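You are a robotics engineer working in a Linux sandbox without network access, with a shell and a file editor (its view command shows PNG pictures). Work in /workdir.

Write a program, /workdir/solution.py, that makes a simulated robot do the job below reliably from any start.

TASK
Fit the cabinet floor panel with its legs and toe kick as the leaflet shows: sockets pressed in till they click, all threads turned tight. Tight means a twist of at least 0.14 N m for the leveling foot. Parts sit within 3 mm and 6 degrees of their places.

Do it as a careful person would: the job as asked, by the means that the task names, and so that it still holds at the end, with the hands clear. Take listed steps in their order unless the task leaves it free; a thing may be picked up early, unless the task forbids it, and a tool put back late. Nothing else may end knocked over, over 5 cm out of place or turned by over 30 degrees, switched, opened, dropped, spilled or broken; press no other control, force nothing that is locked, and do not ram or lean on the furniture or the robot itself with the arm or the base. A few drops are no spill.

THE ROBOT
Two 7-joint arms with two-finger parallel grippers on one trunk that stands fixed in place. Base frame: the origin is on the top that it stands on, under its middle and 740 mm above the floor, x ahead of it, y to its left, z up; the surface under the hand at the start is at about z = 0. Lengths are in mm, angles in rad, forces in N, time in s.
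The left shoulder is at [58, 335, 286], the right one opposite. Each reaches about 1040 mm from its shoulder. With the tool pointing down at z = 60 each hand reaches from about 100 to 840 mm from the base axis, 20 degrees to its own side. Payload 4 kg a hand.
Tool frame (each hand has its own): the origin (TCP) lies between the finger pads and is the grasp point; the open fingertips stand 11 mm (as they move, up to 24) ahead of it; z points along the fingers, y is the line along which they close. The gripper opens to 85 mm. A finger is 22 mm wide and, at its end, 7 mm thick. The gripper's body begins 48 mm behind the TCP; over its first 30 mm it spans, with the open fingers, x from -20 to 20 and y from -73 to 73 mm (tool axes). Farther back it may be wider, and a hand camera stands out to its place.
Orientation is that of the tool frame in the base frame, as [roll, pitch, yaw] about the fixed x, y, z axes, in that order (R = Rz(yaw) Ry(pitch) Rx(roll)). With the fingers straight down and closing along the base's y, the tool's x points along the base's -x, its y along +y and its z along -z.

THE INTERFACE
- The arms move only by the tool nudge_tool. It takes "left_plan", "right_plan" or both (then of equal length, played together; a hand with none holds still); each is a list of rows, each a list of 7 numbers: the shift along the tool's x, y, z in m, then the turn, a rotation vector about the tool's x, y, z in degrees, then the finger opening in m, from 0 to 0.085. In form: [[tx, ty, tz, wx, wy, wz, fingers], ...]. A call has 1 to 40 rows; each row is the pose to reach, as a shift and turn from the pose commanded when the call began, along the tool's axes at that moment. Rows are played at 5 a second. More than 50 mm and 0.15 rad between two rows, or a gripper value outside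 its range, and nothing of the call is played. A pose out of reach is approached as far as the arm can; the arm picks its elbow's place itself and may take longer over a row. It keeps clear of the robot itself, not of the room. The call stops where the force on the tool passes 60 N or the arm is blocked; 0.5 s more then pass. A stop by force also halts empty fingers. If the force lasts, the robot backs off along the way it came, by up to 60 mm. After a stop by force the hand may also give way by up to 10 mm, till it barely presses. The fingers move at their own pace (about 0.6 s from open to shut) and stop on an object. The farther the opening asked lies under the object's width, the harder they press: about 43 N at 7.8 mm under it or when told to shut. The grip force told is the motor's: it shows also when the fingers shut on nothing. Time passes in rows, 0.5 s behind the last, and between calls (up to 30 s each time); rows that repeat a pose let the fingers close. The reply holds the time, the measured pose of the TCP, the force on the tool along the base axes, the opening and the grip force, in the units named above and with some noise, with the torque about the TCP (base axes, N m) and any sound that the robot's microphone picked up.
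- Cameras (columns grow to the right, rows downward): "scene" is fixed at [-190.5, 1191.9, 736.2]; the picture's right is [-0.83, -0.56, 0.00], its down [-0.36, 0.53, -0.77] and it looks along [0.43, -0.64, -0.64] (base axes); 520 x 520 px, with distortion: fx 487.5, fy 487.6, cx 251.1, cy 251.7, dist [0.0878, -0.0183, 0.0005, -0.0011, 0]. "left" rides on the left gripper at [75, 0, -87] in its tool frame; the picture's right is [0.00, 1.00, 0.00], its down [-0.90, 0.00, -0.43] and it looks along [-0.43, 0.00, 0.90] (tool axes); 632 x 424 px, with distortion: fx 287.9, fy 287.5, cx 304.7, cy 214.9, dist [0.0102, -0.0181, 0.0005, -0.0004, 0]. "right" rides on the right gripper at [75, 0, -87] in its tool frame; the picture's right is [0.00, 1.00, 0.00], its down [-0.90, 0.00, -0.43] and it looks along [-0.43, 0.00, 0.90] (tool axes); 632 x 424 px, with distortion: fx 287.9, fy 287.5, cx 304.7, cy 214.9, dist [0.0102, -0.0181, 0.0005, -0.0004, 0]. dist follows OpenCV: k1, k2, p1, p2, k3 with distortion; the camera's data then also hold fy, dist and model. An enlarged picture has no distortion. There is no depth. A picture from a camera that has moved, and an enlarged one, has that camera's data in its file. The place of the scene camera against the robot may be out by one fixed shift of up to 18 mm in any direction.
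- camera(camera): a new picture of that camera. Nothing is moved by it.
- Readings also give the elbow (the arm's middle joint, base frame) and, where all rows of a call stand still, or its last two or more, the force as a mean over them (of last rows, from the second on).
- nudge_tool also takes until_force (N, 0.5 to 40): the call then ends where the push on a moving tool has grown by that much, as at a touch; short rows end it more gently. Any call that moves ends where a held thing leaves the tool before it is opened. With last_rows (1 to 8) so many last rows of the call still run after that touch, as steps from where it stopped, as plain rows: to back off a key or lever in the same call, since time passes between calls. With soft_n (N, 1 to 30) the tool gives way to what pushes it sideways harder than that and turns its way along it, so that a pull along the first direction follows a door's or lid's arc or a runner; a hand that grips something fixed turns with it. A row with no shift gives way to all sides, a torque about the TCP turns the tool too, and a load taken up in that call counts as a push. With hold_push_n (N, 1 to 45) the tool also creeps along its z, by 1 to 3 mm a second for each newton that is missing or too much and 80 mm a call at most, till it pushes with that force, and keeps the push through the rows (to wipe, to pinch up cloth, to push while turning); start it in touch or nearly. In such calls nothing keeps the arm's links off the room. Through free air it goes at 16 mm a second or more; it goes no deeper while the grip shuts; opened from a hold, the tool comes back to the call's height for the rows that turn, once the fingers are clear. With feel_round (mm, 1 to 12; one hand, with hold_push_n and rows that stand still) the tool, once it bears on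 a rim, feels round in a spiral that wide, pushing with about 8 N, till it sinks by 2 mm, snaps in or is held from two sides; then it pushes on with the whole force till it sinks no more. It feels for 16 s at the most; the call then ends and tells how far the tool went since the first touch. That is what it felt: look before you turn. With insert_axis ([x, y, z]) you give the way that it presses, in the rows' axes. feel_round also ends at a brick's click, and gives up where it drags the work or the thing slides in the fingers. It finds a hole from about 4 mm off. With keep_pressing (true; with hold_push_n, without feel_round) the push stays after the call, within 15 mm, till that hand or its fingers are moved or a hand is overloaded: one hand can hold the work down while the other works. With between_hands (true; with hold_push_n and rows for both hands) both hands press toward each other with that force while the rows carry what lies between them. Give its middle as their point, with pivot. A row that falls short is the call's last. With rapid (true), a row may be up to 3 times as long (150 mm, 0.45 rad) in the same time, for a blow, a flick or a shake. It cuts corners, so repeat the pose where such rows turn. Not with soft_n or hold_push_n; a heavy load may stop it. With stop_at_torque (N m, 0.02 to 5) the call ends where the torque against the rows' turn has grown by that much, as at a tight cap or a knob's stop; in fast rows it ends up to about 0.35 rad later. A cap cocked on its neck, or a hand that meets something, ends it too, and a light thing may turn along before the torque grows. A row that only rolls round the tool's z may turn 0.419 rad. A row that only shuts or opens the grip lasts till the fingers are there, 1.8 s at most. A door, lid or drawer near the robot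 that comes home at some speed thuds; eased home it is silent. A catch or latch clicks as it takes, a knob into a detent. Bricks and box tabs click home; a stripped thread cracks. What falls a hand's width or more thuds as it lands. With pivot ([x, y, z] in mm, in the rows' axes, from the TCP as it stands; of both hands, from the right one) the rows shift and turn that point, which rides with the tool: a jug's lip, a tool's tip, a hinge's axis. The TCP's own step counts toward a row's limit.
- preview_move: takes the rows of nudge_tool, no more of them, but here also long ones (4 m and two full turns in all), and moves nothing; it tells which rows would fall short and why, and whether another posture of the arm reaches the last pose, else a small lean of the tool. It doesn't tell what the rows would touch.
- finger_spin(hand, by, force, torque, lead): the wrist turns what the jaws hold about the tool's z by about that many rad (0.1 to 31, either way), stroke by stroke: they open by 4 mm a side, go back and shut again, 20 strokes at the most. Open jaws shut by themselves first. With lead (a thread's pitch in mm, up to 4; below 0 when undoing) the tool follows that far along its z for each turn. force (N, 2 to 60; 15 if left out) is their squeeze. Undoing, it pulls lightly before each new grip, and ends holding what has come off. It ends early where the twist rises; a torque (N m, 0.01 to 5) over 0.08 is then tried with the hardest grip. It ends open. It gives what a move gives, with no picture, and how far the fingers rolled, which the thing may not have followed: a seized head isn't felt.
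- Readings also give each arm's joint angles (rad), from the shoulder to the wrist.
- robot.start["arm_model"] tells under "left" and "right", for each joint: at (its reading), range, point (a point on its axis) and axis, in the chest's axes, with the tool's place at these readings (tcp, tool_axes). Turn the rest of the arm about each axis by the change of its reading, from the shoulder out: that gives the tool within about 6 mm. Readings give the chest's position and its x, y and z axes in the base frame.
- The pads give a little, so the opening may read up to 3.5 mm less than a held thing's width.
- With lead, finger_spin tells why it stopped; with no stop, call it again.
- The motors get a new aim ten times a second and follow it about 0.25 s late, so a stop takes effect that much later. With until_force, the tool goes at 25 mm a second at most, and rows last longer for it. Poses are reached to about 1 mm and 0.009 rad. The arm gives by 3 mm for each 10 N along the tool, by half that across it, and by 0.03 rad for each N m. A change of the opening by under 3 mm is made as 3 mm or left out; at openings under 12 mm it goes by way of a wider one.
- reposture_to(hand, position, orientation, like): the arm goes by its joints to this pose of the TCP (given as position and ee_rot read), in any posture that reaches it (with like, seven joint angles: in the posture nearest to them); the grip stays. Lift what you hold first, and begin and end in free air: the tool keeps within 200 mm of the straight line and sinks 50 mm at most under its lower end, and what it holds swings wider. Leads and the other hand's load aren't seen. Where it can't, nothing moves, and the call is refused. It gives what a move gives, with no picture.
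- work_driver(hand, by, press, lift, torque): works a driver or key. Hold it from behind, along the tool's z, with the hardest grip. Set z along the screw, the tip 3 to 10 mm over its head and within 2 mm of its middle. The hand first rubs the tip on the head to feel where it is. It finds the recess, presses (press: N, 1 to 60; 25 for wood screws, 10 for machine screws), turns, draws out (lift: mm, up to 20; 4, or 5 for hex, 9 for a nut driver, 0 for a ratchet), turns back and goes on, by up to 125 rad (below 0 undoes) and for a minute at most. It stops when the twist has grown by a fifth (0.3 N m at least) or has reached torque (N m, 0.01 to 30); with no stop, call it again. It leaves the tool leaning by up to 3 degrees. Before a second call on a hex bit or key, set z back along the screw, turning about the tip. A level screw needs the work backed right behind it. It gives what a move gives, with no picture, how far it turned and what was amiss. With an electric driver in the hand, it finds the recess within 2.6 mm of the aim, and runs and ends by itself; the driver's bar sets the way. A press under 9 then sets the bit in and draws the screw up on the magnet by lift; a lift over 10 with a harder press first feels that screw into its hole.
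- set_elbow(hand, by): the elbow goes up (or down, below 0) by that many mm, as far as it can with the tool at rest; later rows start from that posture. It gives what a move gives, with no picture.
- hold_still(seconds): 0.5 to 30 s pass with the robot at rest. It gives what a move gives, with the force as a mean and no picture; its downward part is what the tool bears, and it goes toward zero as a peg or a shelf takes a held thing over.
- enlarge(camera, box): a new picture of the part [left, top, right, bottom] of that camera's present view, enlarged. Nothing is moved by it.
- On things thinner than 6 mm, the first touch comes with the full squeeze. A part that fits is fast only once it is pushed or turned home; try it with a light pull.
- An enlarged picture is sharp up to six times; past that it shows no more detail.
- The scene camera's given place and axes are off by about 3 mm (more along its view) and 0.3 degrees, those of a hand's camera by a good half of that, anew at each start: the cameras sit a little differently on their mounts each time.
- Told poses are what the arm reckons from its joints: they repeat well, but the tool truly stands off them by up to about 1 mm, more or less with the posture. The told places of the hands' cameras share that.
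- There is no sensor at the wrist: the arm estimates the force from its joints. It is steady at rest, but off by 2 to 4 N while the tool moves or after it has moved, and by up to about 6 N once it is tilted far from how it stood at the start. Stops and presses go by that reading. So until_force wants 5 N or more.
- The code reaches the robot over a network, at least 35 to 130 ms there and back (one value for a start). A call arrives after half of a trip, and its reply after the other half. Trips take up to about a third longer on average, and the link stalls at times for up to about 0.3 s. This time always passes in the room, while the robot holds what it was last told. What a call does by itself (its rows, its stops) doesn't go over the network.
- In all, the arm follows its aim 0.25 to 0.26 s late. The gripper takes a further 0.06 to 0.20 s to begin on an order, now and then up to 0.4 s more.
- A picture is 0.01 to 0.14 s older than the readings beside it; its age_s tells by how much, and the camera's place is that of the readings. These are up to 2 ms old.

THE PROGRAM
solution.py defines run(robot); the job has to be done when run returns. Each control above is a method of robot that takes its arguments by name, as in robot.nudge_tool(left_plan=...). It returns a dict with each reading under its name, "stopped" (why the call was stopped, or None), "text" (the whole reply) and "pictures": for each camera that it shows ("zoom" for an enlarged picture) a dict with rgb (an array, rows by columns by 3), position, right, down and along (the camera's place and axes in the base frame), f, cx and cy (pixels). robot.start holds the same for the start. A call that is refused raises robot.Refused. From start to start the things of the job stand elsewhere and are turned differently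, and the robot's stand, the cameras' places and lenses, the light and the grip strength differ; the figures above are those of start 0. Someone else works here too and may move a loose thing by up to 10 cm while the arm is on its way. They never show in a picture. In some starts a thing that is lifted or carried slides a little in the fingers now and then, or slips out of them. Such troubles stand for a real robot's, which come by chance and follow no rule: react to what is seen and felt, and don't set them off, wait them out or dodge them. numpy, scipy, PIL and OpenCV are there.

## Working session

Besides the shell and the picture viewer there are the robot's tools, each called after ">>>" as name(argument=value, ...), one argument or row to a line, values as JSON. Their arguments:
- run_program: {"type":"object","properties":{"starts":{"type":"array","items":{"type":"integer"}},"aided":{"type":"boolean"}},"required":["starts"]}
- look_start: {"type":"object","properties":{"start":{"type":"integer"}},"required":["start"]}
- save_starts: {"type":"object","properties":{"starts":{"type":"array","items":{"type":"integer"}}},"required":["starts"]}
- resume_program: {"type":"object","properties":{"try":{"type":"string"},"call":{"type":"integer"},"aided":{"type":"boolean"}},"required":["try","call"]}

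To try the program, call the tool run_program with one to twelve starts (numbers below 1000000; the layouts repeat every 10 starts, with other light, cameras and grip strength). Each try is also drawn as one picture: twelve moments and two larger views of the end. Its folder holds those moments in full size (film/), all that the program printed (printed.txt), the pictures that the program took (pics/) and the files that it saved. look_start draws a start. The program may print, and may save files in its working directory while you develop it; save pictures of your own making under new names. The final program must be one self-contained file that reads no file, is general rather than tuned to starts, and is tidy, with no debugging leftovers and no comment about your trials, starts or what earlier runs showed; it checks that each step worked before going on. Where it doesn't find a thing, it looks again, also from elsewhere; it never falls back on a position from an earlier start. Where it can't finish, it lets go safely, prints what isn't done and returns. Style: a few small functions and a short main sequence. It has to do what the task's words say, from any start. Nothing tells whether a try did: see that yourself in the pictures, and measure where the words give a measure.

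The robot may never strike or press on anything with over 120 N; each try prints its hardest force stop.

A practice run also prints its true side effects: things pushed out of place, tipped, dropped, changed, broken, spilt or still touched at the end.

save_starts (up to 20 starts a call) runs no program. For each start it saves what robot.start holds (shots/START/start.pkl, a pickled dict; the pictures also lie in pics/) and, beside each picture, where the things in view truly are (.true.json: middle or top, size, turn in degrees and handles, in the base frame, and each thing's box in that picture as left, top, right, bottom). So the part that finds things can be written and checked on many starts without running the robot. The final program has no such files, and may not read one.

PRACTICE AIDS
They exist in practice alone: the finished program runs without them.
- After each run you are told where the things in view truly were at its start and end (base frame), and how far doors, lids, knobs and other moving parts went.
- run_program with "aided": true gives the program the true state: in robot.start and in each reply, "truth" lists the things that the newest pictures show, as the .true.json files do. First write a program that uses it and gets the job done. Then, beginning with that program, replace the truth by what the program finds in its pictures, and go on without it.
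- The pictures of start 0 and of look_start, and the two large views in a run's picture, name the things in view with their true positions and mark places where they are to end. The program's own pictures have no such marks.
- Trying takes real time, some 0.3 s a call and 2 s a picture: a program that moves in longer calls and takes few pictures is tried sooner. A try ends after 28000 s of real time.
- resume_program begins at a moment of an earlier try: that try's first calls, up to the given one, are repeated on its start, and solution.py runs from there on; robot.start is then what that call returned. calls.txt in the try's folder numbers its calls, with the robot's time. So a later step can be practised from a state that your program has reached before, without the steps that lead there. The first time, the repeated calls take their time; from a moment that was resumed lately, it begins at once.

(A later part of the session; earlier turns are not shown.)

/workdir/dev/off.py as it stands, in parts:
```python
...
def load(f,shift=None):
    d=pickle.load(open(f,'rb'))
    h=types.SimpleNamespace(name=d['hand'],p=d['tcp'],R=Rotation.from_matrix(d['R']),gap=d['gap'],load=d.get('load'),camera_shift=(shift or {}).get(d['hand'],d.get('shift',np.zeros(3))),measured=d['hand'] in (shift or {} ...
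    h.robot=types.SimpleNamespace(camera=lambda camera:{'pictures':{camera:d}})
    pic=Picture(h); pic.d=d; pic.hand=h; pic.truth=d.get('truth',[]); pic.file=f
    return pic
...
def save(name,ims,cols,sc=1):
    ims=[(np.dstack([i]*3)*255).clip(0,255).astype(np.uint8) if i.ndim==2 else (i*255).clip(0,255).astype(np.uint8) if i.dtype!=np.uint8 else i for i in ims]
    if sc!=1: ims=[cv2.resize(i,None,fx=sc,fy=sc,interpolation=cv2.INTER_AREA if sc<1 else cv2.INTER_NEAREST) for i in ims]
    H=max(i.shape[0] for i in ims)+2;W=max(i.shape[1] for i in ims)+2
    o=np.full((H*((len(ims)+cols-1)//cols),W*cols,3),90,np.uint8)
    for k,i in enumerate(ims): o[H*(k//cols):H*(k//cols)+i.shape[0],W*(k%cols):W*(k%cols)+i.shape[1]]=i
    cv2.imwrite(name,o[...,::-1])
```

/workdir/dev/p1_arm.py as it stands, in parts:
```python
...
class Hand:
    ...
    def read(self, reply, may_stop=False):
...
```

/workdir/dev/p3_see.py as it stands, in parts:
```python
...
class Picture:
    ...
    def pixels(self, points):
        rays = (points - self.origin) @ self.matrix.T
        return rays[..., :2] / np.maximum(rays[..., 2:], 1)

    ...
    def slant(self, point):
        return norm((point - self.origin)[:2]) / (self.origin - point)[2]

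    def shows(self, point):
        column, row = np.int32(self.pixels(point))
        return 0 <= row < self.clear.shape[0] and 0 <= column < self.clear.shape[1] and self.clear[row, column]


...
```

```bash
cd /workdir; for s in 31 45 48; do echo "=== $s"; n=$(grep -n "find_parts" runs/025_start$s/log.txt | sed -n 2p | cut -d: -f1); tail -n +$((n-5)) runs/025_start$s/log.txt | cut -c1-420; done
```

```text
=== 31
[55] find_kick toe kick[349.9 276.8   3. ] yaw 0.0 tilt 0.0
[55] find_parts d008 sure False foot[ 445.6 -149.     0. ], foot[ 302.6 -181.6    0. ], socket[171.5 434.5  -0. ], foot[ 128.3 -188.     0. ], socket[283.2 471.9  -0. ], foot[115.3 -48.9   0. ], socket[455.3 448.4  -0. ], socket[566.7 338.9  -0. ], leg[127.4  48.    0. ], leg[ 384.2 -271.9    0. ], leg[ 211.2 -261.     0. ], leg[ 566.4 -252.3    0. ]
      fits 0.70 leg[ 211.3 -261.     0. ], 0.58 leg[ 566.5 -252.4    0. ], 0.51 foot[224.4 269.6   0. ], 0.48 leg[ 400.  -950.3   -0. ], 0.45 foot[471.8 269.2   0. ]
[88] find_kick toe kick[350.5 275.9   3. ] yaw -0.5 tilt 0.0
[88] find_parts d016 sure True foot[ 445.3 -147.2    0. ], foot[ 302.6 -181.6    0. ], socket[171.5 434.5  -0. ], foot[ 128.3 -188.     0. ], socket[284.  470.7  -0. ], socket[457.3 446.2  -0. ], foot[115.3 -48.9   0. ], socket[568.9 337.9  -0. ], leg[ 210.9 -258.7    0. ], leg[127.4  48.    0. ], leg[ 383.4 -270.6    0. ], leg[ 563.5 -248.3    0. ]
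      fits 0.67 leg[ 563.7 -248.4    0. ], 0.49 leg[ 405.7 -623.     0. ], 0.49 foot[374.  278.2   0. ], 0.47 foot[472.3 277.7   0. ]
[111] measure right True [-0.3  2.2 -0.4] panel [342.   91.6   0. ] -92.2
[134] measure left True [-0.5 -0.8 -2.1] panel [342.  93.   0.] -92.1
[134] plan_part socket[284.  470.7  -0. ] left yaw -150 lean 0 cost 0.0 -> 3 [414.1 -14.7  51. ] left yaw -225 lean 0 cost 0.0
[142] refine d021 0.92 socket[282.4 470.2  -0. ] moved [-1.7 -0.6]
[143] refine d022 0.90 socket[281.7 469.5  -0. ] moved [-0.7 -0.7]
[153] refine d023 0.91 hole[414.  -14.8  19. ] moved [-0.1 -0.1]
[157] lower True off [ 0.6 -0.1  1.5]
[163] plan_part socket[457.3 446.2  -0. ] left yaw -180 lean 0 cost 0.1 -> 1 [272.2  -9.6  51. ] left yaw -240 lean 0 cost 0.0
[169] refine d024 0.90 socket[456.  446.6  -0. ] moved [-1.3  0.4]
[171] refine d025 0.89 socket[455.3 446.3  -0. ] moved [-0.8 -0.3]
[182] refine d026 0.91 hole[272.1  -9.5  19. ] moved [-0.1  0.1]
[186] lower True off [-0.4  0.4  0.7]
[192] plan_part socket[568.9 337.9  -0. ] left yaw -120 lean 0 cost 1.1 -> 2 [421.8 195.1  51. ] left yaw -255 lean 0 cost 1.0
[200] refine d027 0.86 socket[568.4 337.2  -0. ] moved [-0.4 -0.7]
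[201] refine d028 0.86 socket[568.6 336.2  -0. ] moved [ 0.2 -1. ]
[215] refine d029 0.86 hole[420.7 195.2  19. ] moved [-1.1  0.1]
[220] lower True off [0.7 0.4 2. ]
[226] plan_part socket[171.5 434.5  -0. ] left yaw -135 lean -24 cost 9.6 -> 0 [282.3 196.1  52.6] left yaw -240 lean -24 cost 9.7
[231] refine d030 0.90 socket[170.5 432.7  -0. ] moved [-1.  -1.7]
[233] refine d031 0.88 socket[169.9 431.7  -0. ] moved [-0.6 -1. ]
[245] refine d032 0.91 hole[280.  200.1  19. ] moved [ 0.2 -0.2]
[249] lower True off [-0.2  0.1  1.3]
[254] plan_part leg[ 383.4 -270.6    0. ] right yaw -165 lean 0 cost 1.5 -> 1 [272.1  -9.5 100. ] right yaw -120 lean 0 cost 1.5
[268] refine d033 0.75 leg[ 381.8 -270.9    0. ] moved [-1.6 -0.3]
[270] refine d034 0.78 leg[ 380.7 -271.3    0. ] moved [-1.1 -0.4]
[278] refine d035 0.88 socket[272.5 -10.9   8. ] moved [ 0.4 -1.4]
[283] lower True off [ 0.1 -0.   0.9]
[285] plan_part leg[ 563.5 -248.3    0. ] right yaw -240 lean 0 cost 2.0 -> 0 [280.  200.1 100. ] right yaw -120 lean 0 cost 2.1
[293] refine d036 0.78 leg[ 563.1 -250.9    0. ] moved [-0.5 -2.6]
[295] refine d037 0.79 leg[ 562.6 -250.2    0. ] moved [-0.5  0.7]
[306] refine d038 0.88 socket[280.2 199.3   8. ] moved [ 0.1 -0.8]
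[310] lower True off [ 0.3 -0.1  0. ]
[312] plan_part leg[127.4  48.    0. ] right yaw -120 lean 0 cost 6.0 -> 3 [414.  -14.8 100. ] right yaw -135 lean 0 cost 0.0
[317] refine d039 0.71 leg[125.9  47.7   0. ] moved [-1.5 -0.3]
[319] refine d040 0.75 leg[125.6  46.7   0. ] moved [-0.3 -1. ]
[327] refine d041 0.87 socket[414.5 -15.9   8. ] moved [ 0.5 -1.1]
[332] lower True off [-0.  -0.5  1. ]
[334] plan_part leg[ 210.9 -258.7    0. ] left yaw -255 lean 0 cost 5.5 -> 2 [420.7 195.2 100. ] left yaw -210 lean 0 cost 1.5
[351] refine d042 0.84 leg[ 210.3 -259.1    0. ] moved [-0.6 -0.5]
[353] refine d043 0.84 leg[ 209.3 -258.7    0. ] moved [-1.   0.5]
[404] find_kick toe kick[349.4 275.2   3. ] yaw 0.0 tilt 0.0
[404] find_parts d051 sure False foot[ 125.7 -187.5   -0. ], foot[ 300.4 -181.     0. ], foot[113.3 -49.6   0. ], foot[ 443.3 -147.7    0. ], leg[ 383.4 -146.2    0. ]
      fits 0.58 leg[ 383.4 -146.1   -0. ], 0.48 leg[ 397.7 -949.8   -0. ], 0.47 foot[710.2 -79.5   0. ] yaw 280.0 tilt 90, 0.45 foot[248.9 268.9   0. ]
[440] find_kick toe kick[349.7 276.    3. ] yaw 0.0 tilt 0.0
[440] find_parts d059 sure False foot[ 125.7 -187.5   -0. ], foot[ 300.4 -181.     0. ], foot[113.3 -49.6   0. ], foot[ 443.3 -147.5    0. ], leg[ 390.2 -128.6   -0. ] yaw 68.0 tilt 90
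      fits 0.56 leg[ 390.8 -129.5   -0. ] yaw 60.0 tilt 90, 0.52 foot[202.9 261.1   0. ] yaw 140.0 tilt 90, 0.48 leg[ 404.1 -623.8   -0. ], 0.47 foot[710.2 -79.5   0. ] yaw 280.0 tilt 90
[509] find_kick toe kick[349.4 275.6   3. ] yaw 0.0 tilt 0.0
[509] find_parts d071 sure False foot[ 125.6 -187.3   -0. ], foot[ 300.4 -180.9    0. ], foot[113.4 -49.8   0. ], foot[ 443.5 -148.     0. ], leg[ 389.  -133.2   -0. ] yaw 248.0 tilt 90
      fits 0.57 leg[ 386.2 -135.4   -0. ] yaw 240.0 tilt 90, 0.47 foot[710.6 -79.6   0. ] yaw 280.0 tilt 90, 0.47 leg[ 397.2 -949.1    0. ], 0.45 leg[ 441.4 -357.8    0. ]
[546] find_kick toe kick[349.7 276.2   3. ] yaw 0.0 tilt 0.0
[546] find_parts d079 sure True foot[ 125.6 -187.3   -0. ], foot[ 300.4 -180.9    0. ], foot[113.4 -49.8   0. ], foot[ 443.6 -147.6    0. ], leg[ 390.5 -128.2   -0. ] yaw 69.0 tilt 90
      fits 0.78 leg[ 390.5 -128.2   -0. ] yaw 68.0 tilt 90, 0.78 leg[ 390.5 -128.2   -0. ] yaw 68.0 tilt 90, 0.47 foot[710.6 -79.6   0. ] yaw 280.0 tilt 90, 0.47 leg[ 404.4 -623.7    0. ]
=== 45
[154] lower True off [ 0.5 -0.1  2.4]
[161] plan_part socket[541.7 309.   -0. ] left yaw -225 lean 0 cost 0.6 -> 0 [273.4  43.2  51. ] left yaw -240 lean 0 cost 0.0
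[166] refine d019 0.92 socket[542.3 307.2  -0. ] moved [ 0.5 -1.9]
[167] refine d020 0.90 socket[542.1 307.5  -0. ] moved [-0.2  0.3]
[216] find_kick toe kick[350.5 175.1   3. ] yaw 0.0 tilt 0.0
[216] find_parts d028 sure True socket[177.1 322.4  -0. ], foot[ 367.  -377.8   -0. ], foot[ 529.8 -337.1    0. ], socket[415.3 314.8   0. ] yaw 0.0 tilt 180, foot[  67.  -159.8    0. ], leg[ 203.2 -375.4    0. ], leg[ 261.9 -308.     0. ], leg[ 338.1 -310.4    0. ], foot[ 156.2 -152.3   -0. ], leg[ 435.8 -255.8    0. ]
      fits 0.88 socket[415.3 314.8   0. ] yaw 0.0 tilt 180, 0.67 leg[ 435.9 -255.8    0. ], 0.45 foot[722.4 845.1  -0. ] yaw 260.0 tilt 66, 0.44 leg[ 373.1 -724.3    0. ] yaw 180.0 tilt 90, 0.41 leg[ 731.  -316.8    0. ]
[216] plan_part socket[415.3 314.8   0. ] yaw 0.0 tilt 180 left yaw -105 lean -40 cost 17.3 -> None [333.8 -64.9  60.4] left yaw -150 lean 30 cost 18.6
[229] refine d029 0.82 socket[415.6 314.2   0. ] yaw 0.0 tilt 180 moved [ 0.3 -0.6]
[231] refine d030 0.69 socket[416.2 314.    0. ] yaw 0.0 tilt 180 moved [ 0.6 -0.2]
[295] find_kick toe kick[349.6 174.1   3. ] yaw 0.0 tilt 0.0
[295] find_parts d038 sure False socket[176.9 322.4  -0. ], foot[ 366.6 -377.4   -0. ], foot[ 529.5 -337.1    0. ], foot[  67.2 -159.9    0. ], leg[ 203.1 -375.4    0. ], leg[ 261.6 -307.9    0. ], leg[ 337.8 -310.2    0. ], foot[ 156.3 -152.5    0. ], leg[ 435.8 -255.8    0. ]
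      fits 0.67 foot[344.3 -58.1  19. ] yaw 200.0 tilt 66, 0.65 leg[ 435.8 -255.8   -0. ], 0.43 foot[722.2 844.8  -0. ] yaw 260.0 tilt 66, 0.42 leg[ 378.9 -724.2   -0. ] yaw 0.0 tilt 90
[334] find_kick toe kick[349.6 174.1   3. ] yaw 0.0 tilt 0.0
[334] find_parts d046 sure False foot[ 367.  -376.7   -0. ], socket[176.9 322.4  -0. ], foot[ 529.7 -336.6    0. ], foot[  67.2 -159.9    0. ], leg[ 261.6 -307.9    0. ], leg[ 337.5 -309.4    0. ], leg[ 202.8 -375.     0. ], foot[ 156.3 -152.5    0. ], leg[ 434.5 -254.3    0. ]
      fits 0.67 foot[344.2 -58.   19. ] yaw 200.0 tilt 66, 0.47 leg[ 375.1 -724.2   -0. ] yaw 180.0 tilt 90, 0.47 foot[474.  166.4   0. ]
[383] find_kick toe kick[350.8 175.    3. ] yaw 0.0 tilt 0.0
[383] find_parts d054 sure False foot[ 366.6 -377.6   -0. ], socket[177.1 322.2  -0. ], foot[ 529.4 -337.3    0. ], foot[  67. -160.    0.], leg[ 261.7 -307.8   -0. ], leg[ 337.9 -310.4    0. ], foot[ 156.2 -152.6    0. ], leg[ 202.2 -374.3    0. ], leg[ 435.9 -256.     0. ]
      fits 0.69 leg[ 202.2 -374.3    0. ], 0.68 foot[344.1 -58.   19. ] yaw 200.0 tilt 66, 0.67 leg[ 435.9 -255.9    0. ], 0.43 leg[ 373.2 -723.9   -0. ] yaw 180.0 tilt 90, 0.41 leg[ 730.5 -317.1    0. ]
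[421] find_kick toe kick[349.8 175.3   3. ] yaw 0.0 tilt 0.0
[421] find_parts d062 sure False foot[ 367.  -376.6   -0. ], socket[177.1 322.2  -0. ], foot[ 529.8 -336.8    0. ], foot[  67. -160.    0.], leg[ 337.3 -309.6    0. ], leg[ 261.7 -307.8   -0. ], leg[ 202.9 -375.1    0. ], foot[ 156.2 -152.6    0. ], leg[ 434.8 -254.3    0. ]
      fits 0.68 foot[344.1 -58.   19. ] yaw 200.0 tilt 66, 0.47 foot[473.4 166.6   0. ], 0.45 leg[ 380.9 -723.7   -0. ] yaw 0.0 tilt 90
[469] find_kick toe kick[350.  174.6   3. ] yaw 0.0 tilt 0.0
[469] find_parts d070 sure False foot[ 366.6 -376.5    0. ], foot[ 155.7 -151.     0. ], socket[177.3 322.1  -0. ], foot[ 529.8 -336.8    0. ], foot[  66.9 -159.2    0. ], leg[ 262.  -307.4    0. ], leg[ 337.8 -310.1    0. ], leg[ 202.9 -375.2    0. ], leg[ 434.8 -254.3    0. ]
      fits 0.75 foot[344.5 -58.1  19. ], 0.47 foot[473.4 166.6   0. ], 0.44 leg[ 246.2 -720.9   -0. ] yaw 180.0 tilt 90
[469] plan_part socket[177.3 322.1  -0. ] right yaw -180 lean -8 cost 12.6 -> 0 [274.5  44.3  51.8] right yaw -135 lean -8 cost 4.8
[495] refine d071 0.90 socket[177.9 321.9  -0. ] moved [ 0.7 -0.2]
[497] refine d072 0.90 socket[178.  321.6  -0. ] moved [ 0.  -0.3]
[508] refine d073 0.91 hole[273.1  42.8  19. ] moved [-0.3 -0.4]
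[512] lower True off [0.1 1.1 1.2]
=== 48
[153] lower True off [0.5 0.2 2.2]
[159] plan_part socket[228.9 698.5  -0. ] left yaw -120 lean -8 cost 3.8 -> 0 [249.8 484.9  51.8] left yaw -195 lean -8 cost 4.0
[165] refine d019 0.92 socket[229.8 697.7  -0. ] moved [ 0.9 -0.8]
[167] refine d020 -0.00 socket[241.3 692.3  -0. ] moved [11.5 -5.4]
[208] find_kick toe kick[335.1 610.    3. ] yaw 180.0 tilt 0.0
[208] find_parts d028 sure True socket[231.7 772.   -0. ], foot[399.  156.5   0. ], foot[191.5  48.7   0. ], socket[139.9 683.5   0. ], foot[ 20.  173.6  -0. ], foot[499.8  97.8   0. ], leg[255.3 161.5   0. ], leg[404.4  16.4  -0. ], leg[596.7  46.8   0. ], leg[568.3 116.9   0. ]
      fits 0.71 leg[596.7  46.7   0. ], 0.71 leg[568.1 116.9   0. ], 0.49 leg[ 399.9 -661.9    0. ], 0.49 leg[741.4 528.7   0. ], 0.48 foot[717.1 228.7   0. ] yaw 280.0 tilt 90
[208] plan_part socket[231.7 772.   -0. ] left yaw -165 lean -8 cost 4.0 -> 0 [249.7 484.5  51.8] left yaw -210 lean -8 cost 4.1
[220] refine d029 0.93 socket[232.4 771.2  -0. ] moved [ 0.7 -0.8]
[222] refine d030 0.92 socket[232.6 770.7  -0. ] moved [ 0.2 -0.5]
[231] refine d031 0.70 hole[248.2 485.1  19. ] moved [-0.1 -0.2]
[268] lower False off [ 1.2 -0.5 19.9]
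[273] plan_part socket[139.9 683.5   0. ] left yaw -105 lean -16 cost 6.4 -> 1 [239.8 274.   52.3] left yaw -210 lean -16 cost 6.4
[279] refine d032 0.91 socket[139.7 683.5   0. ] moved [-0.2 -0. ]
[280] refine d033 0.88 socket[140.  683.3   0. ] moved [ 0.4 -0.2]
[333] find_kick toe kick[339.2 609.5   3. ] yaw 179.0 tilt 0.0
[333] find_parts d041 sure True foot[191.6  48.9   0. ], foot[400.1 154.7   0. ], foot[ 20.1 174.   -0. ], foot[499.6  98.   -0. ], leg[255.2 161.6   0. ], leg[404.2  16.6  -0. ], socket[245.7 372.   19. ] yaw 185.5 tilt 109, leg[568.3 117.4   0. ], leg[596.6  47.    0. ]
      fits 0.76 socket[245.7 371.4  19. ] yaw 180.0 tilt 109, 0.74 leg[568.4 117.4   0. ], 0.72 leg[596.6  47.    0. ], 0.48 leg[741.9 528.3   0. ], 0.48 leg[ 399.5 -662.     0. ], 0.48 foot[717.1 229.3   0. ] yaw 280.0 tilt 90
[333] plan_part socket[245.7 372.   19. ] yaw 185.5 tilt 109 left yaw -174 lean -10 cost 4.0 -> None [140.4 685.5  42.8] left yaw -105 lean -10 cost 4.0
[346] refine d042 0.83 socket[246.4 371.5  19. ] yaw 184.0 tilt 109 moved [ 0.8 -0.5]
[348] refine d043 0.81 socket[247.  371.5  19. ] yaw 185.0 tilt 109 moved [0.6 0. ]
[405] find_kick toe kick[335.4 609.9   3. ] yaw 179.5 tilt 0.0
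[405] find_parts d051 sure False foot[191.6  48.8   0. ], foot[399.  156.8   0. ], foot[ 19.8 173.9  -0. ], foot[499.8  97.9  -0. ], leg[255.5 161.4   0. ], leg[404.4  16.6  -0. ], leg[568.3 117.4   0. ], leg[596.9  46.9   0. ]
      fits 0.74 leg[568.4 117.4   0. ], 0.69 leg[596.9  46.9   0. ], 0.48 leg[742.2 528.2   0. ], 0.48 leg[537.1 878.3   0. ]
[445] find_kick toe kick[337.4 609.8   3. ] yaw 180.0 tilt 0.0
[445] find_parts d059 sure False foot[399.5 156.3   0. ], foot[191.6  48.8   0. ], foot[499.2  99.5  -0. ], foot[ 19.8 173.9  -0. ], leg[404.8  17.1  -0. ], leg[571. 118.   0.], leg[254.2 163.1   0. ], leg[597.6  47.1   0. ]
      fits 0.61 leg[ 568.8 1118.4    0. ], 0.49 leg[ 377.7 -660.1   -0. ] yaw 180.0 tilt 90
[496] find_kick toe kick[337.5 609.9   3. ] yaw 179.5 tilt 0.0
[496] find_parts d067 sure False foot[399.5 156.3   0. ], foot[190.5  50.6   0. ], foot[499.2  99.5  -0. ], foot[ 20.6 174.2  -0. ], leg[254.5 163.    0. ], leg[571. 118.   0.], leg[403.9  17.7  -0. ], leg[597.6  47.1   0. ]
      fits 0.61 leg[ 568.8 1118.4    0. ], 0.48 leg[742.2 528.2   0. ]
```

```bash
cd /workdir; grep -h "thread" runs/025_*/log.txt | cut -c1-100 | awk '{$1="";print}' | sed 's/thread//' | paste - - - - | sed 's/\[113.0, 145.0\], 0, 0/./g; s/\[99.0, 131.0\], 0, 0/ok/g'; grep -h screw_down runs/025_*/log.txt | awk '{print $4}' | tr '\n' ' '
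```

```text
  (179.0, .) -> (179.0, ok)	  (127.0, .) -> (127.0, ok)	  (264.0, .) -> (264.0, ok)	  (117.0, .) -> (117.0, ok)
  (173.0, .) -> (172.0, ok)	  (208.0, .) -> (208.0, ok)	  (68.0, .) -> (68.0, ok)	  (76.0, .) -> (77.0, ok)
  (254.0, .) -> (254.0, ok)	  (334.0, .) -> (334.0, ok)	  (291.0, .) -> (290.0, ok)	  (295.0, .) -> (295.0, ok)
  (35.0, .) -> (35.0, [99.0, 132.0], 0, 0)	  (136.0, .) -> (137.0, ok)	  (248.0, .) -> (248.0, ok)	  (28.0, .) -> (28.0, ok)
  (31.0, .) -> (31.0, ok)	  (330.0, .) -> (330.0, ok)	  (144.0, .) -> (144.0, ok)	  (242.0, .) -> (242.0, ok)
  (139.0, .) -> (140.0, ok)	  (246.0, .) -> (246.0, ok)	  (60.0, .) -> (60.0, ok)	  (329.0, .) -> (329.0, ok)
  (69.0, .) -> (68.0, ok)	  (63.0, .) -> (63.0, ok)	  (231.0, .) -> (231.0, ok)	  (1.0, .) -> (1.0, ok)
  (327.0, .) -> (328.0, ok)	  (175.0, .) -> (175.0, ok)	  (259.0, .) -> (259.0, ok)	  (76.0, .) -> (75.0, ok)
  (359.0, .) -> (0.0, ok)	  (24.0, .) -> (24.0, ok)	  (227.0, .) -> (227.0, ok)	  (26.0, .) -> (25.0, ok)
131.5 131.9 132.0 132.1 131.7 131.7 131.6 132.1 131.9 131.6 132.0 132.0 132.0 132.0 132.1 131.7 131.6 131.3 131.4 132.1 131.8 131.8 131.4 132.2 131.9 132.0 132.2 132.3 132.1 131.9 131.8 132.0 131.7 131.8 131.9 133.4 
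```

```bash
cd /workdir; awk '$1>220 && $1<370' runs/025_start48/moves.txt | grep -v sweep | cut -c1-330 | sed 's/  */ /g'
```

```text
 220.1 l move<pick<fit_part<next_step p[255. 778.1 201.9] F[ 0. 1.4 -0.4] Tz 0.15 gap 64.8 0.0 q[-1.1 0.6 -0. 1.4 0.1 1.2 0.8] []
 221.8 l move<pick<fit_part<next_step p[241.1 773. 93.4] F[-1. 1. 1.5] Tz 0.07 gap 64.8 0.1 q[-1.1 0.7 0. 1.6 0.1 0.9 0.8] []
 224.7 l move<feel_down<pick<fit_part p[233.8 771.2 43.7] F[-0.4 0.5 -0.6] Tz 0.23 gap 64.8 0.1 q[-1.1 0.8 0. 1.7 0.1 0.8 0.8] []
 225.9 l move<pick<fit_part<next_step p[233.9 771.2 43.7] F[-0.4 0.5 -0.6] Tz 0.23 gap 37.5 43.8 q[-1.1 0.8 0. 1.7 0.1 0.8 0.8] []
 227.1 l move<pick<fit_part<next_step p[234.4 770.9 113.5] F[-1. 1.3 -1.6] Tz 0.14 gap 37.5 25.2 q[-1.1 0.7 0. 1.6 0.1 1. 0.8] []
 228.0 l move<go_round<travel<insert p[234.2 771.3 171. ] F[-1.2 1.5 -0.4] Tz 0.11 gap 37.5 41.2 q[-1.1 0.6 0. 1.5 0.1 1.1 0.8] []
 230.7 l jump<go_round<travel<insert<fit_part p[253. 482.6 171.8] F[-1.3 1.2 -0.9] Tz 0.06 gap 37.5 41.6 q[-0.6 0.1 -0. 2.3 0.2 0.8 0.9] []
 231.9 l move<lower<insert p[249. 483.5 107.6] F[-0.9 0. -0.2] Tz 0.21 gap 37.5 41.5 q[-0.5 0.3 0. 2.4 0.2 0.6 0.9] []
 232.9 l move<lower<insert p[250. 484.4 74.9] F[-0.9 0.7 -0.2] Tz 0.2 gap 37.5 41.6 q[-0.5 0.4 0.1 2.4 0.2 0.4 0.8] []
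 234.0 l move<feel_down<lower p[249.5 484.2 71.7] F[-1.2 0.2 1.1] Tz 0.03 gap 37.5 41.8 q[-0.5 0.4 0.1 2.4 0.2 0.4 0.8] ['stopped in row 3 (left hand): the force on the tool changed by as much as was asked; the commanded pose now li']
 251.2 l press<lower<insert p[250.4 483.6 71.7] F[-5. 7. 6.8] Tz 0.11 gap 37.5 41.6 q[-0.5 0.4 0.1 2.4 0.3 0.4 0.8] ['the left tool went since the first touch: [0.8, -0.6, 0.1]']
 267.9 l press<lower<insert p[250.8 483.8 71.7] F[5.6 3.3 7.4] Tz 0.15 gap 37.5 41.3 q[-0.5 0.4 0.1 2.4 0.3 0.4 0.8] ['the left tool went since the first touch: [0.4, 0.1, 0.0]']
 270.5 l press<insert<fit_part<next_step p[251.5 483.9 70.2] F[ 2.9 0.6 44. ] Tz 0.16 gap 37.5 41.3 q[-0.5 0.4 0. 2.4 0.3 0.4 0.8] ['heard: snap']
 271.3 l move<ease_off<let_go<insert p[249.1 483.3 70.3] F[2.7 4. 1.7] Tz 0.17 gap 37.5 41.3 q[-0.5 0.4 0.1 2.4 0.3 0.4 0.8] []
 272.5 l move<let_go<insert<fit_part p[246.7 482.2 69.4] F[0.3 0.9 0.7] Tz 0.03 gap 51.3 0.1 q[-0.5 0.4 0.1 2.4 0.3 0.4 0.8] []
 273.4 l move<let_go<insert<fit_part p[245.6 481.5 130.2] F[-1.5 1.3 0.1] Tz 0.1 gap 51.3 0.1 q[-0.5 0.2 0. 2.4 0.2 0.7 0.9] []
 274.3 l move<go_round<travel<pick p[246. 481.9 169.7] F[-2.2 1.1 -1.3] Tz -0.07 gap 51.3 0.1 q[-0.5 0.1 -0. 2.3 0.2 0.8 0.9] []
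 277.6 l jump<go_round<travel<pick<fit_part p[151.9 729.8 197.9] F[-1.9 0.2 -0.1] Tz 0.2 gap 51.3 0.0 q[-1.3 0.5 0. 1.5 -0. 1.4 0. ] []
 278.6 l move<pick<fit_part<next_step p[152. 729.8 197.8] F[-1.8 0.2 0. ] Tz 0.2 gap 65.1 0.1 q[-1.3 0.5 0. 1.5 -0. 1.4 0. ] []
 280.3 l move<pick<fit_part<next_step p[144.3 699.5 93. ] F[-0.9 1.8 -1.3] Tz 0.14 gap 65.1 0.1 q[-1.3 0.6 0. 1.8 -0. 1. 0.1] []
 283.4 l move<feel_down<pick<fit_part p[141.2 685.9 43.9] F[-0.8 0.8 1.2] Tz 0.08 gap 65.1 0.0 q[-1.3 0.7 0. 1.8 -0. 0.9 0.1] []
 284.6 l move<pick<fit_part<next_step p[141.2 685.9 44. ] F[-0.5 0.6 1.4] Tz 0.07 gap 38.4 43.7 q[-1.3 0.7 0. 1.8 -0. 0.9 0.1] []
 285.8 l move<pick<fit_part<next_step p[140.4 686.3 114.5] F[-0.6 2.5 -1.9] Tz 0.03 gap 38.4 43.5 q[-1.3 0.6 0. 1.8 -0. 1. 0. ] []
 287.1 l move<go_round<travel<insert p[141.3 686.8 200.2] F[-0.5 0.9 -2. ] Tz -0.01 gap 38.4 43.6 q[-1.3 0.5 0. 1.7 -0. 1.3 0. ] []
 290.9 l jump<go_round<travel<insert<fit_part p[306.3 349. 203.4] F[-0.2 1.8 0.2] Tz 0.07 gap 26.4 0.0 q[-0. 0.2 0. 2. 0. 1.2 0.1] ['heard: thud', 'stopped (left hand): the held thing left the tool; the commanded pose is now the measured one']
 291.9 l move<let_go<free_hands<run p[307.2 349.9 203.3] F[-0.7 0.5 0.3] Tz 0.01 gap 40.5 0.1 q[-0. 0.2 0. 2. 0. 1.2 0.1] []
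 292.9 l move<let_go<free_hands<run p[307. 349.6 263.2] F[-0.3 -1.4 -1.1] Tz 0.01 gap 40.5 0.1 q[-0. 0.1 0. 1.9 0. 1.4 0.1] []
 345.0 l jump<go_round<travel<pick<fit_part p[277.7 374.7 215.9] F[-1.3 -1.2 -0.1] Tz 0.02 gap 40.5 0.1 q[-0.3 0.1 -0.1 2.1 0. 1.1 0.1] []
 346.1 l move<pick<fit_part<next_step p[277.6 375. 215.9] F[-1.3 -1.2 0. ] Tz 0.02 gap 82.5 0.1 q[-0.3 0.1 -0.1 2.1 0. 1.1 0.1] []
 348.0 l move<pick<fit_part<next_step p[258.1 372.5 107.5] F[-0.9 2.1 -0.2] Tz 0.07 gap 82.5 0.1 q[-0.2 0.3 0. 2.4 0. 0.6 0.1] []
 350.7 l move<feel_down<pick<fit_part p[250.8 371.4 58.1] F[-0.2 0.8 1.8] Tz 0.14 gap 82.5 0.0 q[-0.2 0.4 0. 2.5 0. 0.4 0.1] []
 351.9 l move<pick<fit_part<next_step p[250.7 371.3 58.3] F[-0.5 0.7 2.6] Tz 0.14 gap 55.2 41.2 q[-0.2 0.4 0. 2.5 0. 0.4 0.1] []
 353.1 l move<pick<fit_part<next_step p[250.5 371.7 128.8] F[ 1.2 1.5 -0.5] Tz -0.03 gap 55.2 41.2 q[-0.2 0.2 0. 2.4 0. 0.7 0.1] []
 354.1 l move<go_round<travel<set_down p[250.9 372.2 169.7] F[ 0.5 0.8 -1. ] Tz 0.08 gap 55.2 40.8 q[-0.2 0.1 0. 2.3 0. 0.9 0.1] []
 357.8 l jump<go_round<travel<set_down<fit_part p[140.3 685.7 169.8] F[0.1 0. 0.5] Tz 0.05 gap 55.2 41.1 q[-1.3 0.4 0.1 1.8 -0. 1.1 0.1] []
 358.7 l move<go_round<travel<set_down p[140.7 685.6 102.5] F[-1. 1.3 0.9] Tz 0.17 gap 55.2 41.4 q[-1.3 0.5 0. 1.9 -0. 0.9 0.1] []
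 362.3 l move<feel_down<set_down<fit_part p[140.7 685. 39.4] F[0.9 0.9 1.4] Tz 0.24 gap 55.2 41.1 q[-1.3 0.7 0. 1.9 -0. 0.7 0.1] ['stopped in row 15 (left hand): the force on the tool changed by as much as was asked; the commanded pose now l']
 363.2 l move<let_go<set_down<fit_part p[140.7 685. 39.3] F[0.8 1. 1. ] Tz 0.24 gap 69.6 0.0 q[-1.3 0.7 0. 1.9 -0. 0.7 0.1] []
 364.2 l move<let_go<set_down<fit_part p[140.5 685.1 98.9] F[-1.5 1.2 0.8] Tz 0.13 gap 69.6 0.0 q[-1.3 0.5 0. 1.9 -0. 0.9 0.1] []
 365.2 l move<let_go<free_hands<run p[140.6 685.3 98.9] F[-1.2 0.5 1. ] Tz 0.11 gap 83.7 0.1 q[-1.3 0.5 0. 1.9 -0. 0.9 0.1] []
 366.2 l move<let_go<free_hands<run p[140.4 685. 159.1] F[-2.1 1.1 0.3] Tz 0.04 gap 83.7 0.0 q[-1.3 0.4 0.1 1.8 -0. 1. 0.1] []
 366.9 l move<go_round<park<travel p[140.5 685.5 170. ] F[-0.1 1.6 -1.4] Tz -0.06 gap 83.7 0.2 q[-1.3 0.4 0.1 1.8 -0. 1.1 0.1] []
```

View /workdir/runs/025_start48/film.png

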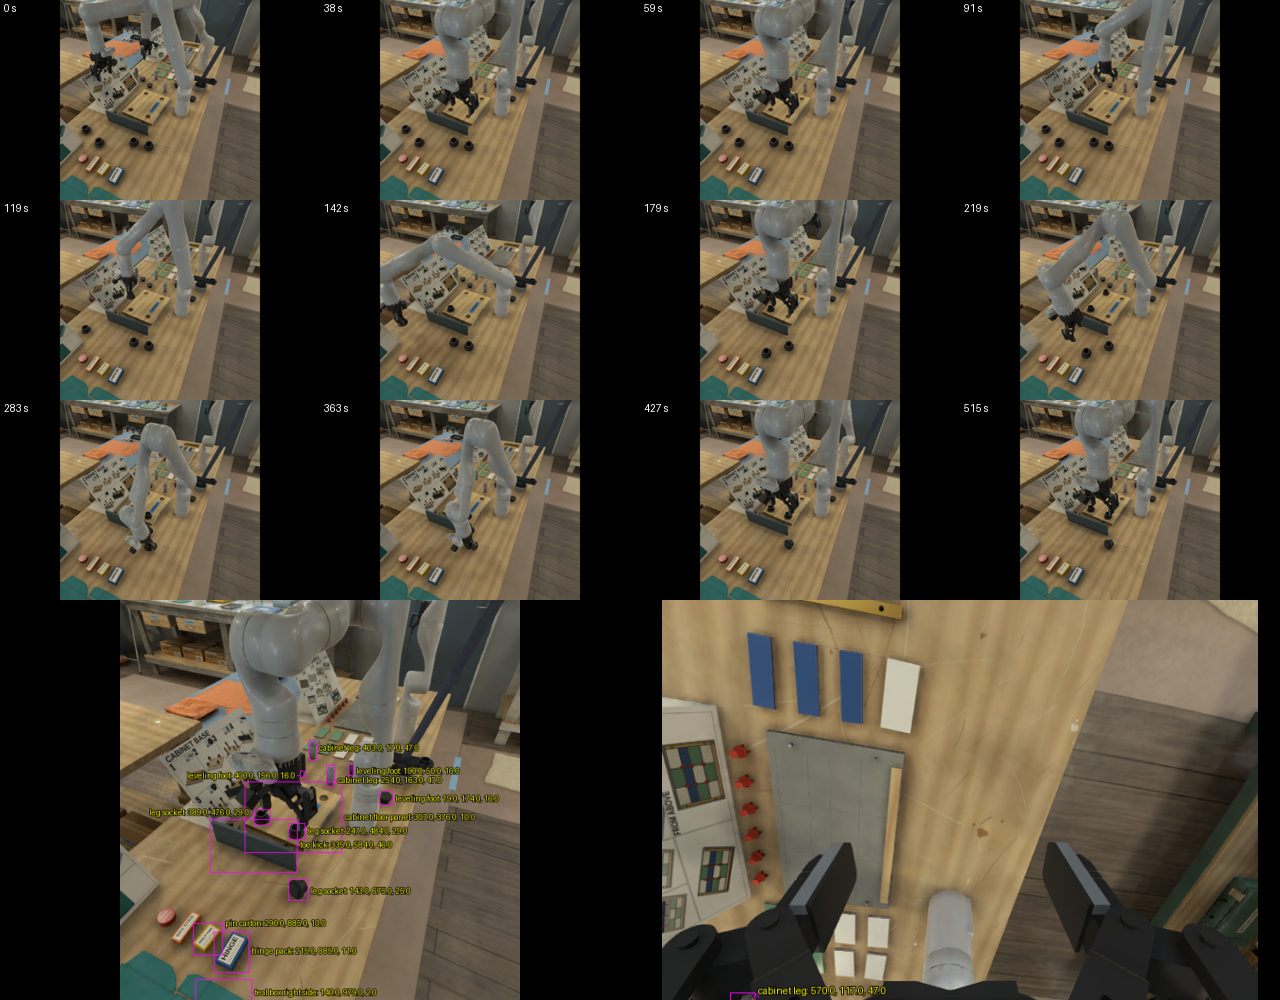

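```bash
cd /workdir; cat dev/off.py dev/showpk.py dev/offsurvey.py dev/offplan.py; python - <<'EOF'
import pickle,glob
for s,rng in ((48,range(34,68)),(45,range(21,60)),(31,range(44,80)),(34,range(1,90)),(49,range(1,90))):
    seen=set()
    for f in sorted(glob.glob(f'runs/025_start{s}/d*.pkl')):
        n=int(f.split('/')[-1][1:4])
        if n not in rng: continue
        for t in pickle.load(open(f,'rb'))['truth']:
            if t['name'] in('leg socket','cabinet leg','leveling foot') and t['tilt']>5:
                k=(t['name'],tuple(t['centre']),t['tilt'],t['yaw'],tuple(t['foot_top_z']))
                if k not in seen: seen.add(k); print(s,n,k)
EOF
```

```text
"""offline harness"""
import sys,glob,pickle,time,types,re
sys.path.insert(0,'/workdir/dev')
src=''.join(open(f'/workdir/dev/{p}.py').read() for p in ('p1_arm','p2_parts','p3_see'))
exec(compile(src,'sol','exec'))
np.set_printoptions(precision=2,suppress=True,linewidth=200)
NAMES={'leg socket':SOCKET,'cabinet leg':LEG,'leveling foot':FOOT}
RUNS=sorted(glob.glob('/workdir/runs/022_*'))+['/workdir/runs/'+r for r in('021_start20','021_start23','021_start28','020_start3')]
def load(f,shift=None):
    d=pickle.load(open(f,'rb'))
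    h=types.SimpleNamespace(name=d['hand'],p=d['tcp'],R=Rotation.from_matrix(d['R']),gap=d['gap'],load=d.get('load'),camera_shift=(shift or {}).get(d['hand'],d.get('shift',np.zeros(3))),measured=d['hand'] in (shift or {}))
    h.robot=types.SimpleNamespace(camera=lambda camera:{'pictures':{camera:d}})
    pic=Picture(h); pic.d=d; pic.hand=h; pic.truth=d.get('truth',[]); pic.file=f
    return pic
def bottom(t): return np.array([*t['centre'][:2],t['foot_top_z'][0]],float)
def kick_of(t): return Placed(bottom(t)-turn(t['yaw']).apply([0,24.3,0]),t['yaw'],KICK)
def save(name,ims,cols,sc=1):
    ims=[(np.dstack([i]*3)*255).clip(0,255).astype(np.uint8) if i.ndim==2 else (i*255).clip(0,255).astype(np.uint8) if i.dtype!=np.uint8 else i for i in ims]
    if sc!=1: ims=[cv2.resize(i,None,fx=sc,fy=sc,interpolation=cv2.INTER_AREA if sc<1 else cv2.INTER_NEAREST) for i in ims]
    H=max(i.shape[0] for i in ims)+2;W=max(i.shape[1] for i in ims)+2
    o=np.full((H*((len(ims)+cols-1)//cols),W*cols,3),90,np.uint8)
    for k,i in enumerate(ims): o[H*(k//cols):H*(k//cols)+i.shape[0],W*(k%cols):W*(k%cols)+i.shape[1]]=i
    cv2.imwrite(name,o[...,::-1])
import sys,pickle,cv2,numpy as np
out=sys.argv[1]; cols=int(sys.argv[2]); fs=sys.argv[3:]
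import os
sc=float(os.environ.get('S',1))
ims=[]
for f in fs:
    p=pickle.load(open(f,'rb')); im=p['rgb'].copy()
    if sc!=1: im=cv2.resize(im,None,fx=sc,fy=sc,interpolation=cv2.INTER_AREA if sc<1 else cv2.INTER_CUBIC)
    cv2.putText(im,f.split('/')[-2][-7:]+' '+f.split('/')[-1][:-4],(3,12),0,0.4,(255,0,255))
    ims.append(im)
H=max(i.shape[0] for i in ims);W=max(i.shape[1] for i in ims)
o=np.zeros((H*((len(ims)+cols-1)//cols),W*cols,3),np.uint8)
for k,i in enumerate(ims): o[H*(k//cols):H*(k//cols)+i.shape[0],W*(k%cols):W*(k%cols)+i.shape[1]]=i
cv2.imwrite(out,o[...,::-1])
exec(open('/workdir/dev/off.py').read())
ims=[]; SH={}
for run in RUNS:
    ps=[load(f) for f in sorted(glob.glob(run+'/d*_survey.pkl'))[:8]]
    T={(t['name'],tuple(t['centre'])):t for p in ps for t in p.truth}.values()
    job=Job([]); t0=time.time()
    job.holes=find_panel(job,ps)
    if job.holes is None:
        print('NO PANEL',spots(from_above(ps,'blue',[19]).mean(0),130,30,8)); continue
    tp=[t for t in T if t['name']=='cabinet floor panel'][0]
    line=f"{run[-7:]} panel {(job.panel.p-bottom(tp))[:2]} {job.panel.yaw-tp['yaw']:.1f}"
    cal=[load(f) for f in sorted(glob.glob(run+'/d*_calib.pkl'))]; SH[run]={}
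    for h in('left','right'):
        c=[p for p in cal if p.hand.name==h][:2]
        if c:
            n,holes,sh=fit_panel(job,c,job.panel,12); SH[run][h]=sh; j=Job([],holes)
            line+=f" | {h[0]} {n} {np.round(sh,1)} {np.round((j.panel.p-bottom(tp))[:2],1)} {j.panel.yaw-tp['yaw']:.1f}"
    ps=[load(p.file,SH[run]) for p in ps] if 0 else ps
    job.leaflets=find_leaflets(job,ps)
    k=find_kick(ps); tk=kick_of([t for t in T if t['name']=='toe kick'][0])
    line=run[-7:]+f" kick {norm((k.p-tk.p)[:2]):.1f} {(k.yaw-tk.yaw+180)%360-180:.1f} {confirm(ps,k,2)[0]:.2f} {refine(ps,replace(k,yaw=k.yaw+180),10)[0]:.2f}"
    DEBUG.clear(); parts,sure=find_parts(job,ps,None)
    tr=[(NAMES[t['name']],bottom(t)) for t in T if t['name'] in NAMES]
    good=lambda q:min(norm(q.p-p) for k,p in tr if k is q.kind)
    line+=f" parts {len(parts)} maxerr {max(map(good,parts)):.1f}"
    for kind in KINDS:
        line+=f" {kind.name}: {min([max([f for f,q in DEBUG if q.kind is kind and norm(q.p-p)<12]+[0]) for k,p in tr if k is kind]):.2f}/{max([f for f,q in DEBUG if q.kind is kind and good(q)>28]+[0]):.2f}"
    print(line,f'{time.time()-t0:.0f}s')
    im=(from_above(ps,'paper',[3]).min(0).filled(.3)*120).astype(np.uint8); im=np.dstack([im]*3)
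    for x,y,r,top in job.leaflets:
        if -60<x<736 and abs(y)<1096: im[int((x+60)/4),int((y+1100)/4)]=(255,min(255,top),0)
    for q in parts: cv2.circle(im,(int((q.p[1]+1100)/4),int((q.p[0]+60)/4)),6,[(255,0,0),(0,255,0),(0,128,255)][KINDS.index(q.kind)])
    ims.append(im[::-1,::-1])
pickle.dump(SH,open('/tmp/sh.pkl','wb'))
save('/workdir/m.png',ims,3,1.15)
import sys; sys.path.insert(0,'/workdir/dev')
exec(open('/workdir/dev/off.py').read().replace("'p3_see')","'p3_see','p4_plan','p5_job')"))
_g = lambda g: f'{g.hand.name[0]} {bearing(g.R.apply([0, 1, 0])) - 90:.0f}/{g.lean} c{g.cost:.0f}'
def setup(s):
    import copy,os
    c=f'/tmp/job{s}.pkl'
    class R: start=pickle.load(open(f'/workdir/shots/{s}/start.pkl','rb'))
    job=Job([Hand(R,'right'),Hand(R,'left')])
    ps=[load(f) for f in sorted(glob.glob(RUNS[s]+'/d*_survey.pkl'))[:8]]
    update_panel(job,ps); job.kick=find_kick(ps); job.loose,sure=find_parts(job,ps,None)
    for h in job.hands: h.measured=norm((h.raised(job.panel.p, down(0), 240) - job.panel.p)[:2]) < 170
    return job
if __name__=='__main__':
  for s in range(10):
    job=setup(s); t0=time.time(); line=f'== {s} '
    def use(h):
        for o in job.hands: o.parked = o is not h
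    for kind in KINDS:
        if kind is FOOT:
            a,b=plan_kick(job); line+=f'\n  kick {_g(a)} > {_g(b)}'; job.kick=job.kick_place(); job.kick_fitted=True; use(a.hand)
        line+=f'\n  {kind.name:6s}'
        for i in range(4):
            part,hole,a,b=plan_part(job,kind); use(a.hand); job.loose.remove(part)
            line+=f' | {_g(a)} > {hole} {_g(b)}'
            if hole is None: line+=' RELAY'; hole=job.open_holes(kind)[0]
            job.stacks[hole]+=1
            if kind is FOOT: g,ang=plan_strokes(job,hole); line+=f' ~{_g(g)}'; use(g.hand)
    print(line,f'{time.time()-t0:.0f}s',flush=True)
48 34 ('leg socket', (242.0, 371.0, 44.0), 109, -99.0, (0.0, 88.0))
48 44 ('leg socket', (143.0, 675.0, 25.0), 109, -28.0, (-17.0, 67.0))
45 21 ('leg socket', (416.0, 315.0, 21.0), 180, 55.0, (0.0, 41.0))
45 31 ('leg socket', (343.0, -58.0, 44.0), 109, -3.0, (6.0, 82.0))
31 44 ('cabinet leg', (389.0, -131.0, 16.0), 90, -21.0, (-4.0, 36.0))
```

```bash
cd /workdir; cat > /tmp/crop.py <<'EOF'
exec(open('/workdir/dev/off.py').read())
ims=[]
for s,lo,hi,P in ((48,34,41,(242,371,44)),(48,44,67,(143,675,25)),(45,31,70,(343,-58,44)),(31,44,79,(389,-131,16))):
    ps=[load(f) for f in sorted(glob.glob(f'/workdir/runs/025_start{s}/d*_sweep.pkl')) if lo<=int(f.split('/')[-1][1:4])<=hi]
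    P=np.array(P,float)
    ps=sorted([p for p in ps if p.shows(P)],key=lambda p:p.slant(P))[:4]
    for p in ps:
        c=p.pixels(P); d=p.d
        lens=np.array([[d["f"],0,d["cx"]],[0,d["fy"],d["cy"]],[0,0,1]])
        rgb=cv2.undistort(d['rgb'],lens,np.array(d['dist']))
        ims.append(cv2.getRectSubPix(rgb,(80,80),tuple(c))); ims.append(cv2.getRectSubPix(np.float32(p.maps['black' if s!=31 else 'grey']),(80,80),tuple(c)))
        print(s,p.file[-14:],round(p.slant(P),2),c)
    ims+=[np.zeros((80,80))]*(8-2*len(ps))
save('/workdir/m.png',ims,8,2)
EOF
python /tmp/crop.py
```

```text
48 d039_sweep.pkl 0.23 [245.43 115.77]
48 d041_sweep.pkl 1.2 [264.65 345.45]
48 d034_sweep.pkl 1.25 [344.16 353.19]
48 d050_sweep.pkl 0.4 [173.83  67.18]
48 d066_sweep.pkl 0.46 [252.96 199.71]
48 d067_sweep.pkl 0.52 [390.   199.61]
48 d051_sweep.pkl 0.63 [199.88 216.87]
45 d063_sweep.pkl 0.11 [268.49  71.98]
45 d047_sweep.pkl 0.28 [294.71 165.25]
45 d031_sweep.pkl 0.28 [295.2  164.48]
45 d067_sweep.pkl 0.37 [423.94  70.14]
31 d060_sweep.pkl 0.13 [321.38  34.54]
31 d044_sweep.pkl 0.16 [266.39 111.82]
31 d064_sweep.pkl 0.16 [266.25 113.  ]
31 d072_sweep.pkl 0.35 [318.4  184.17]
```

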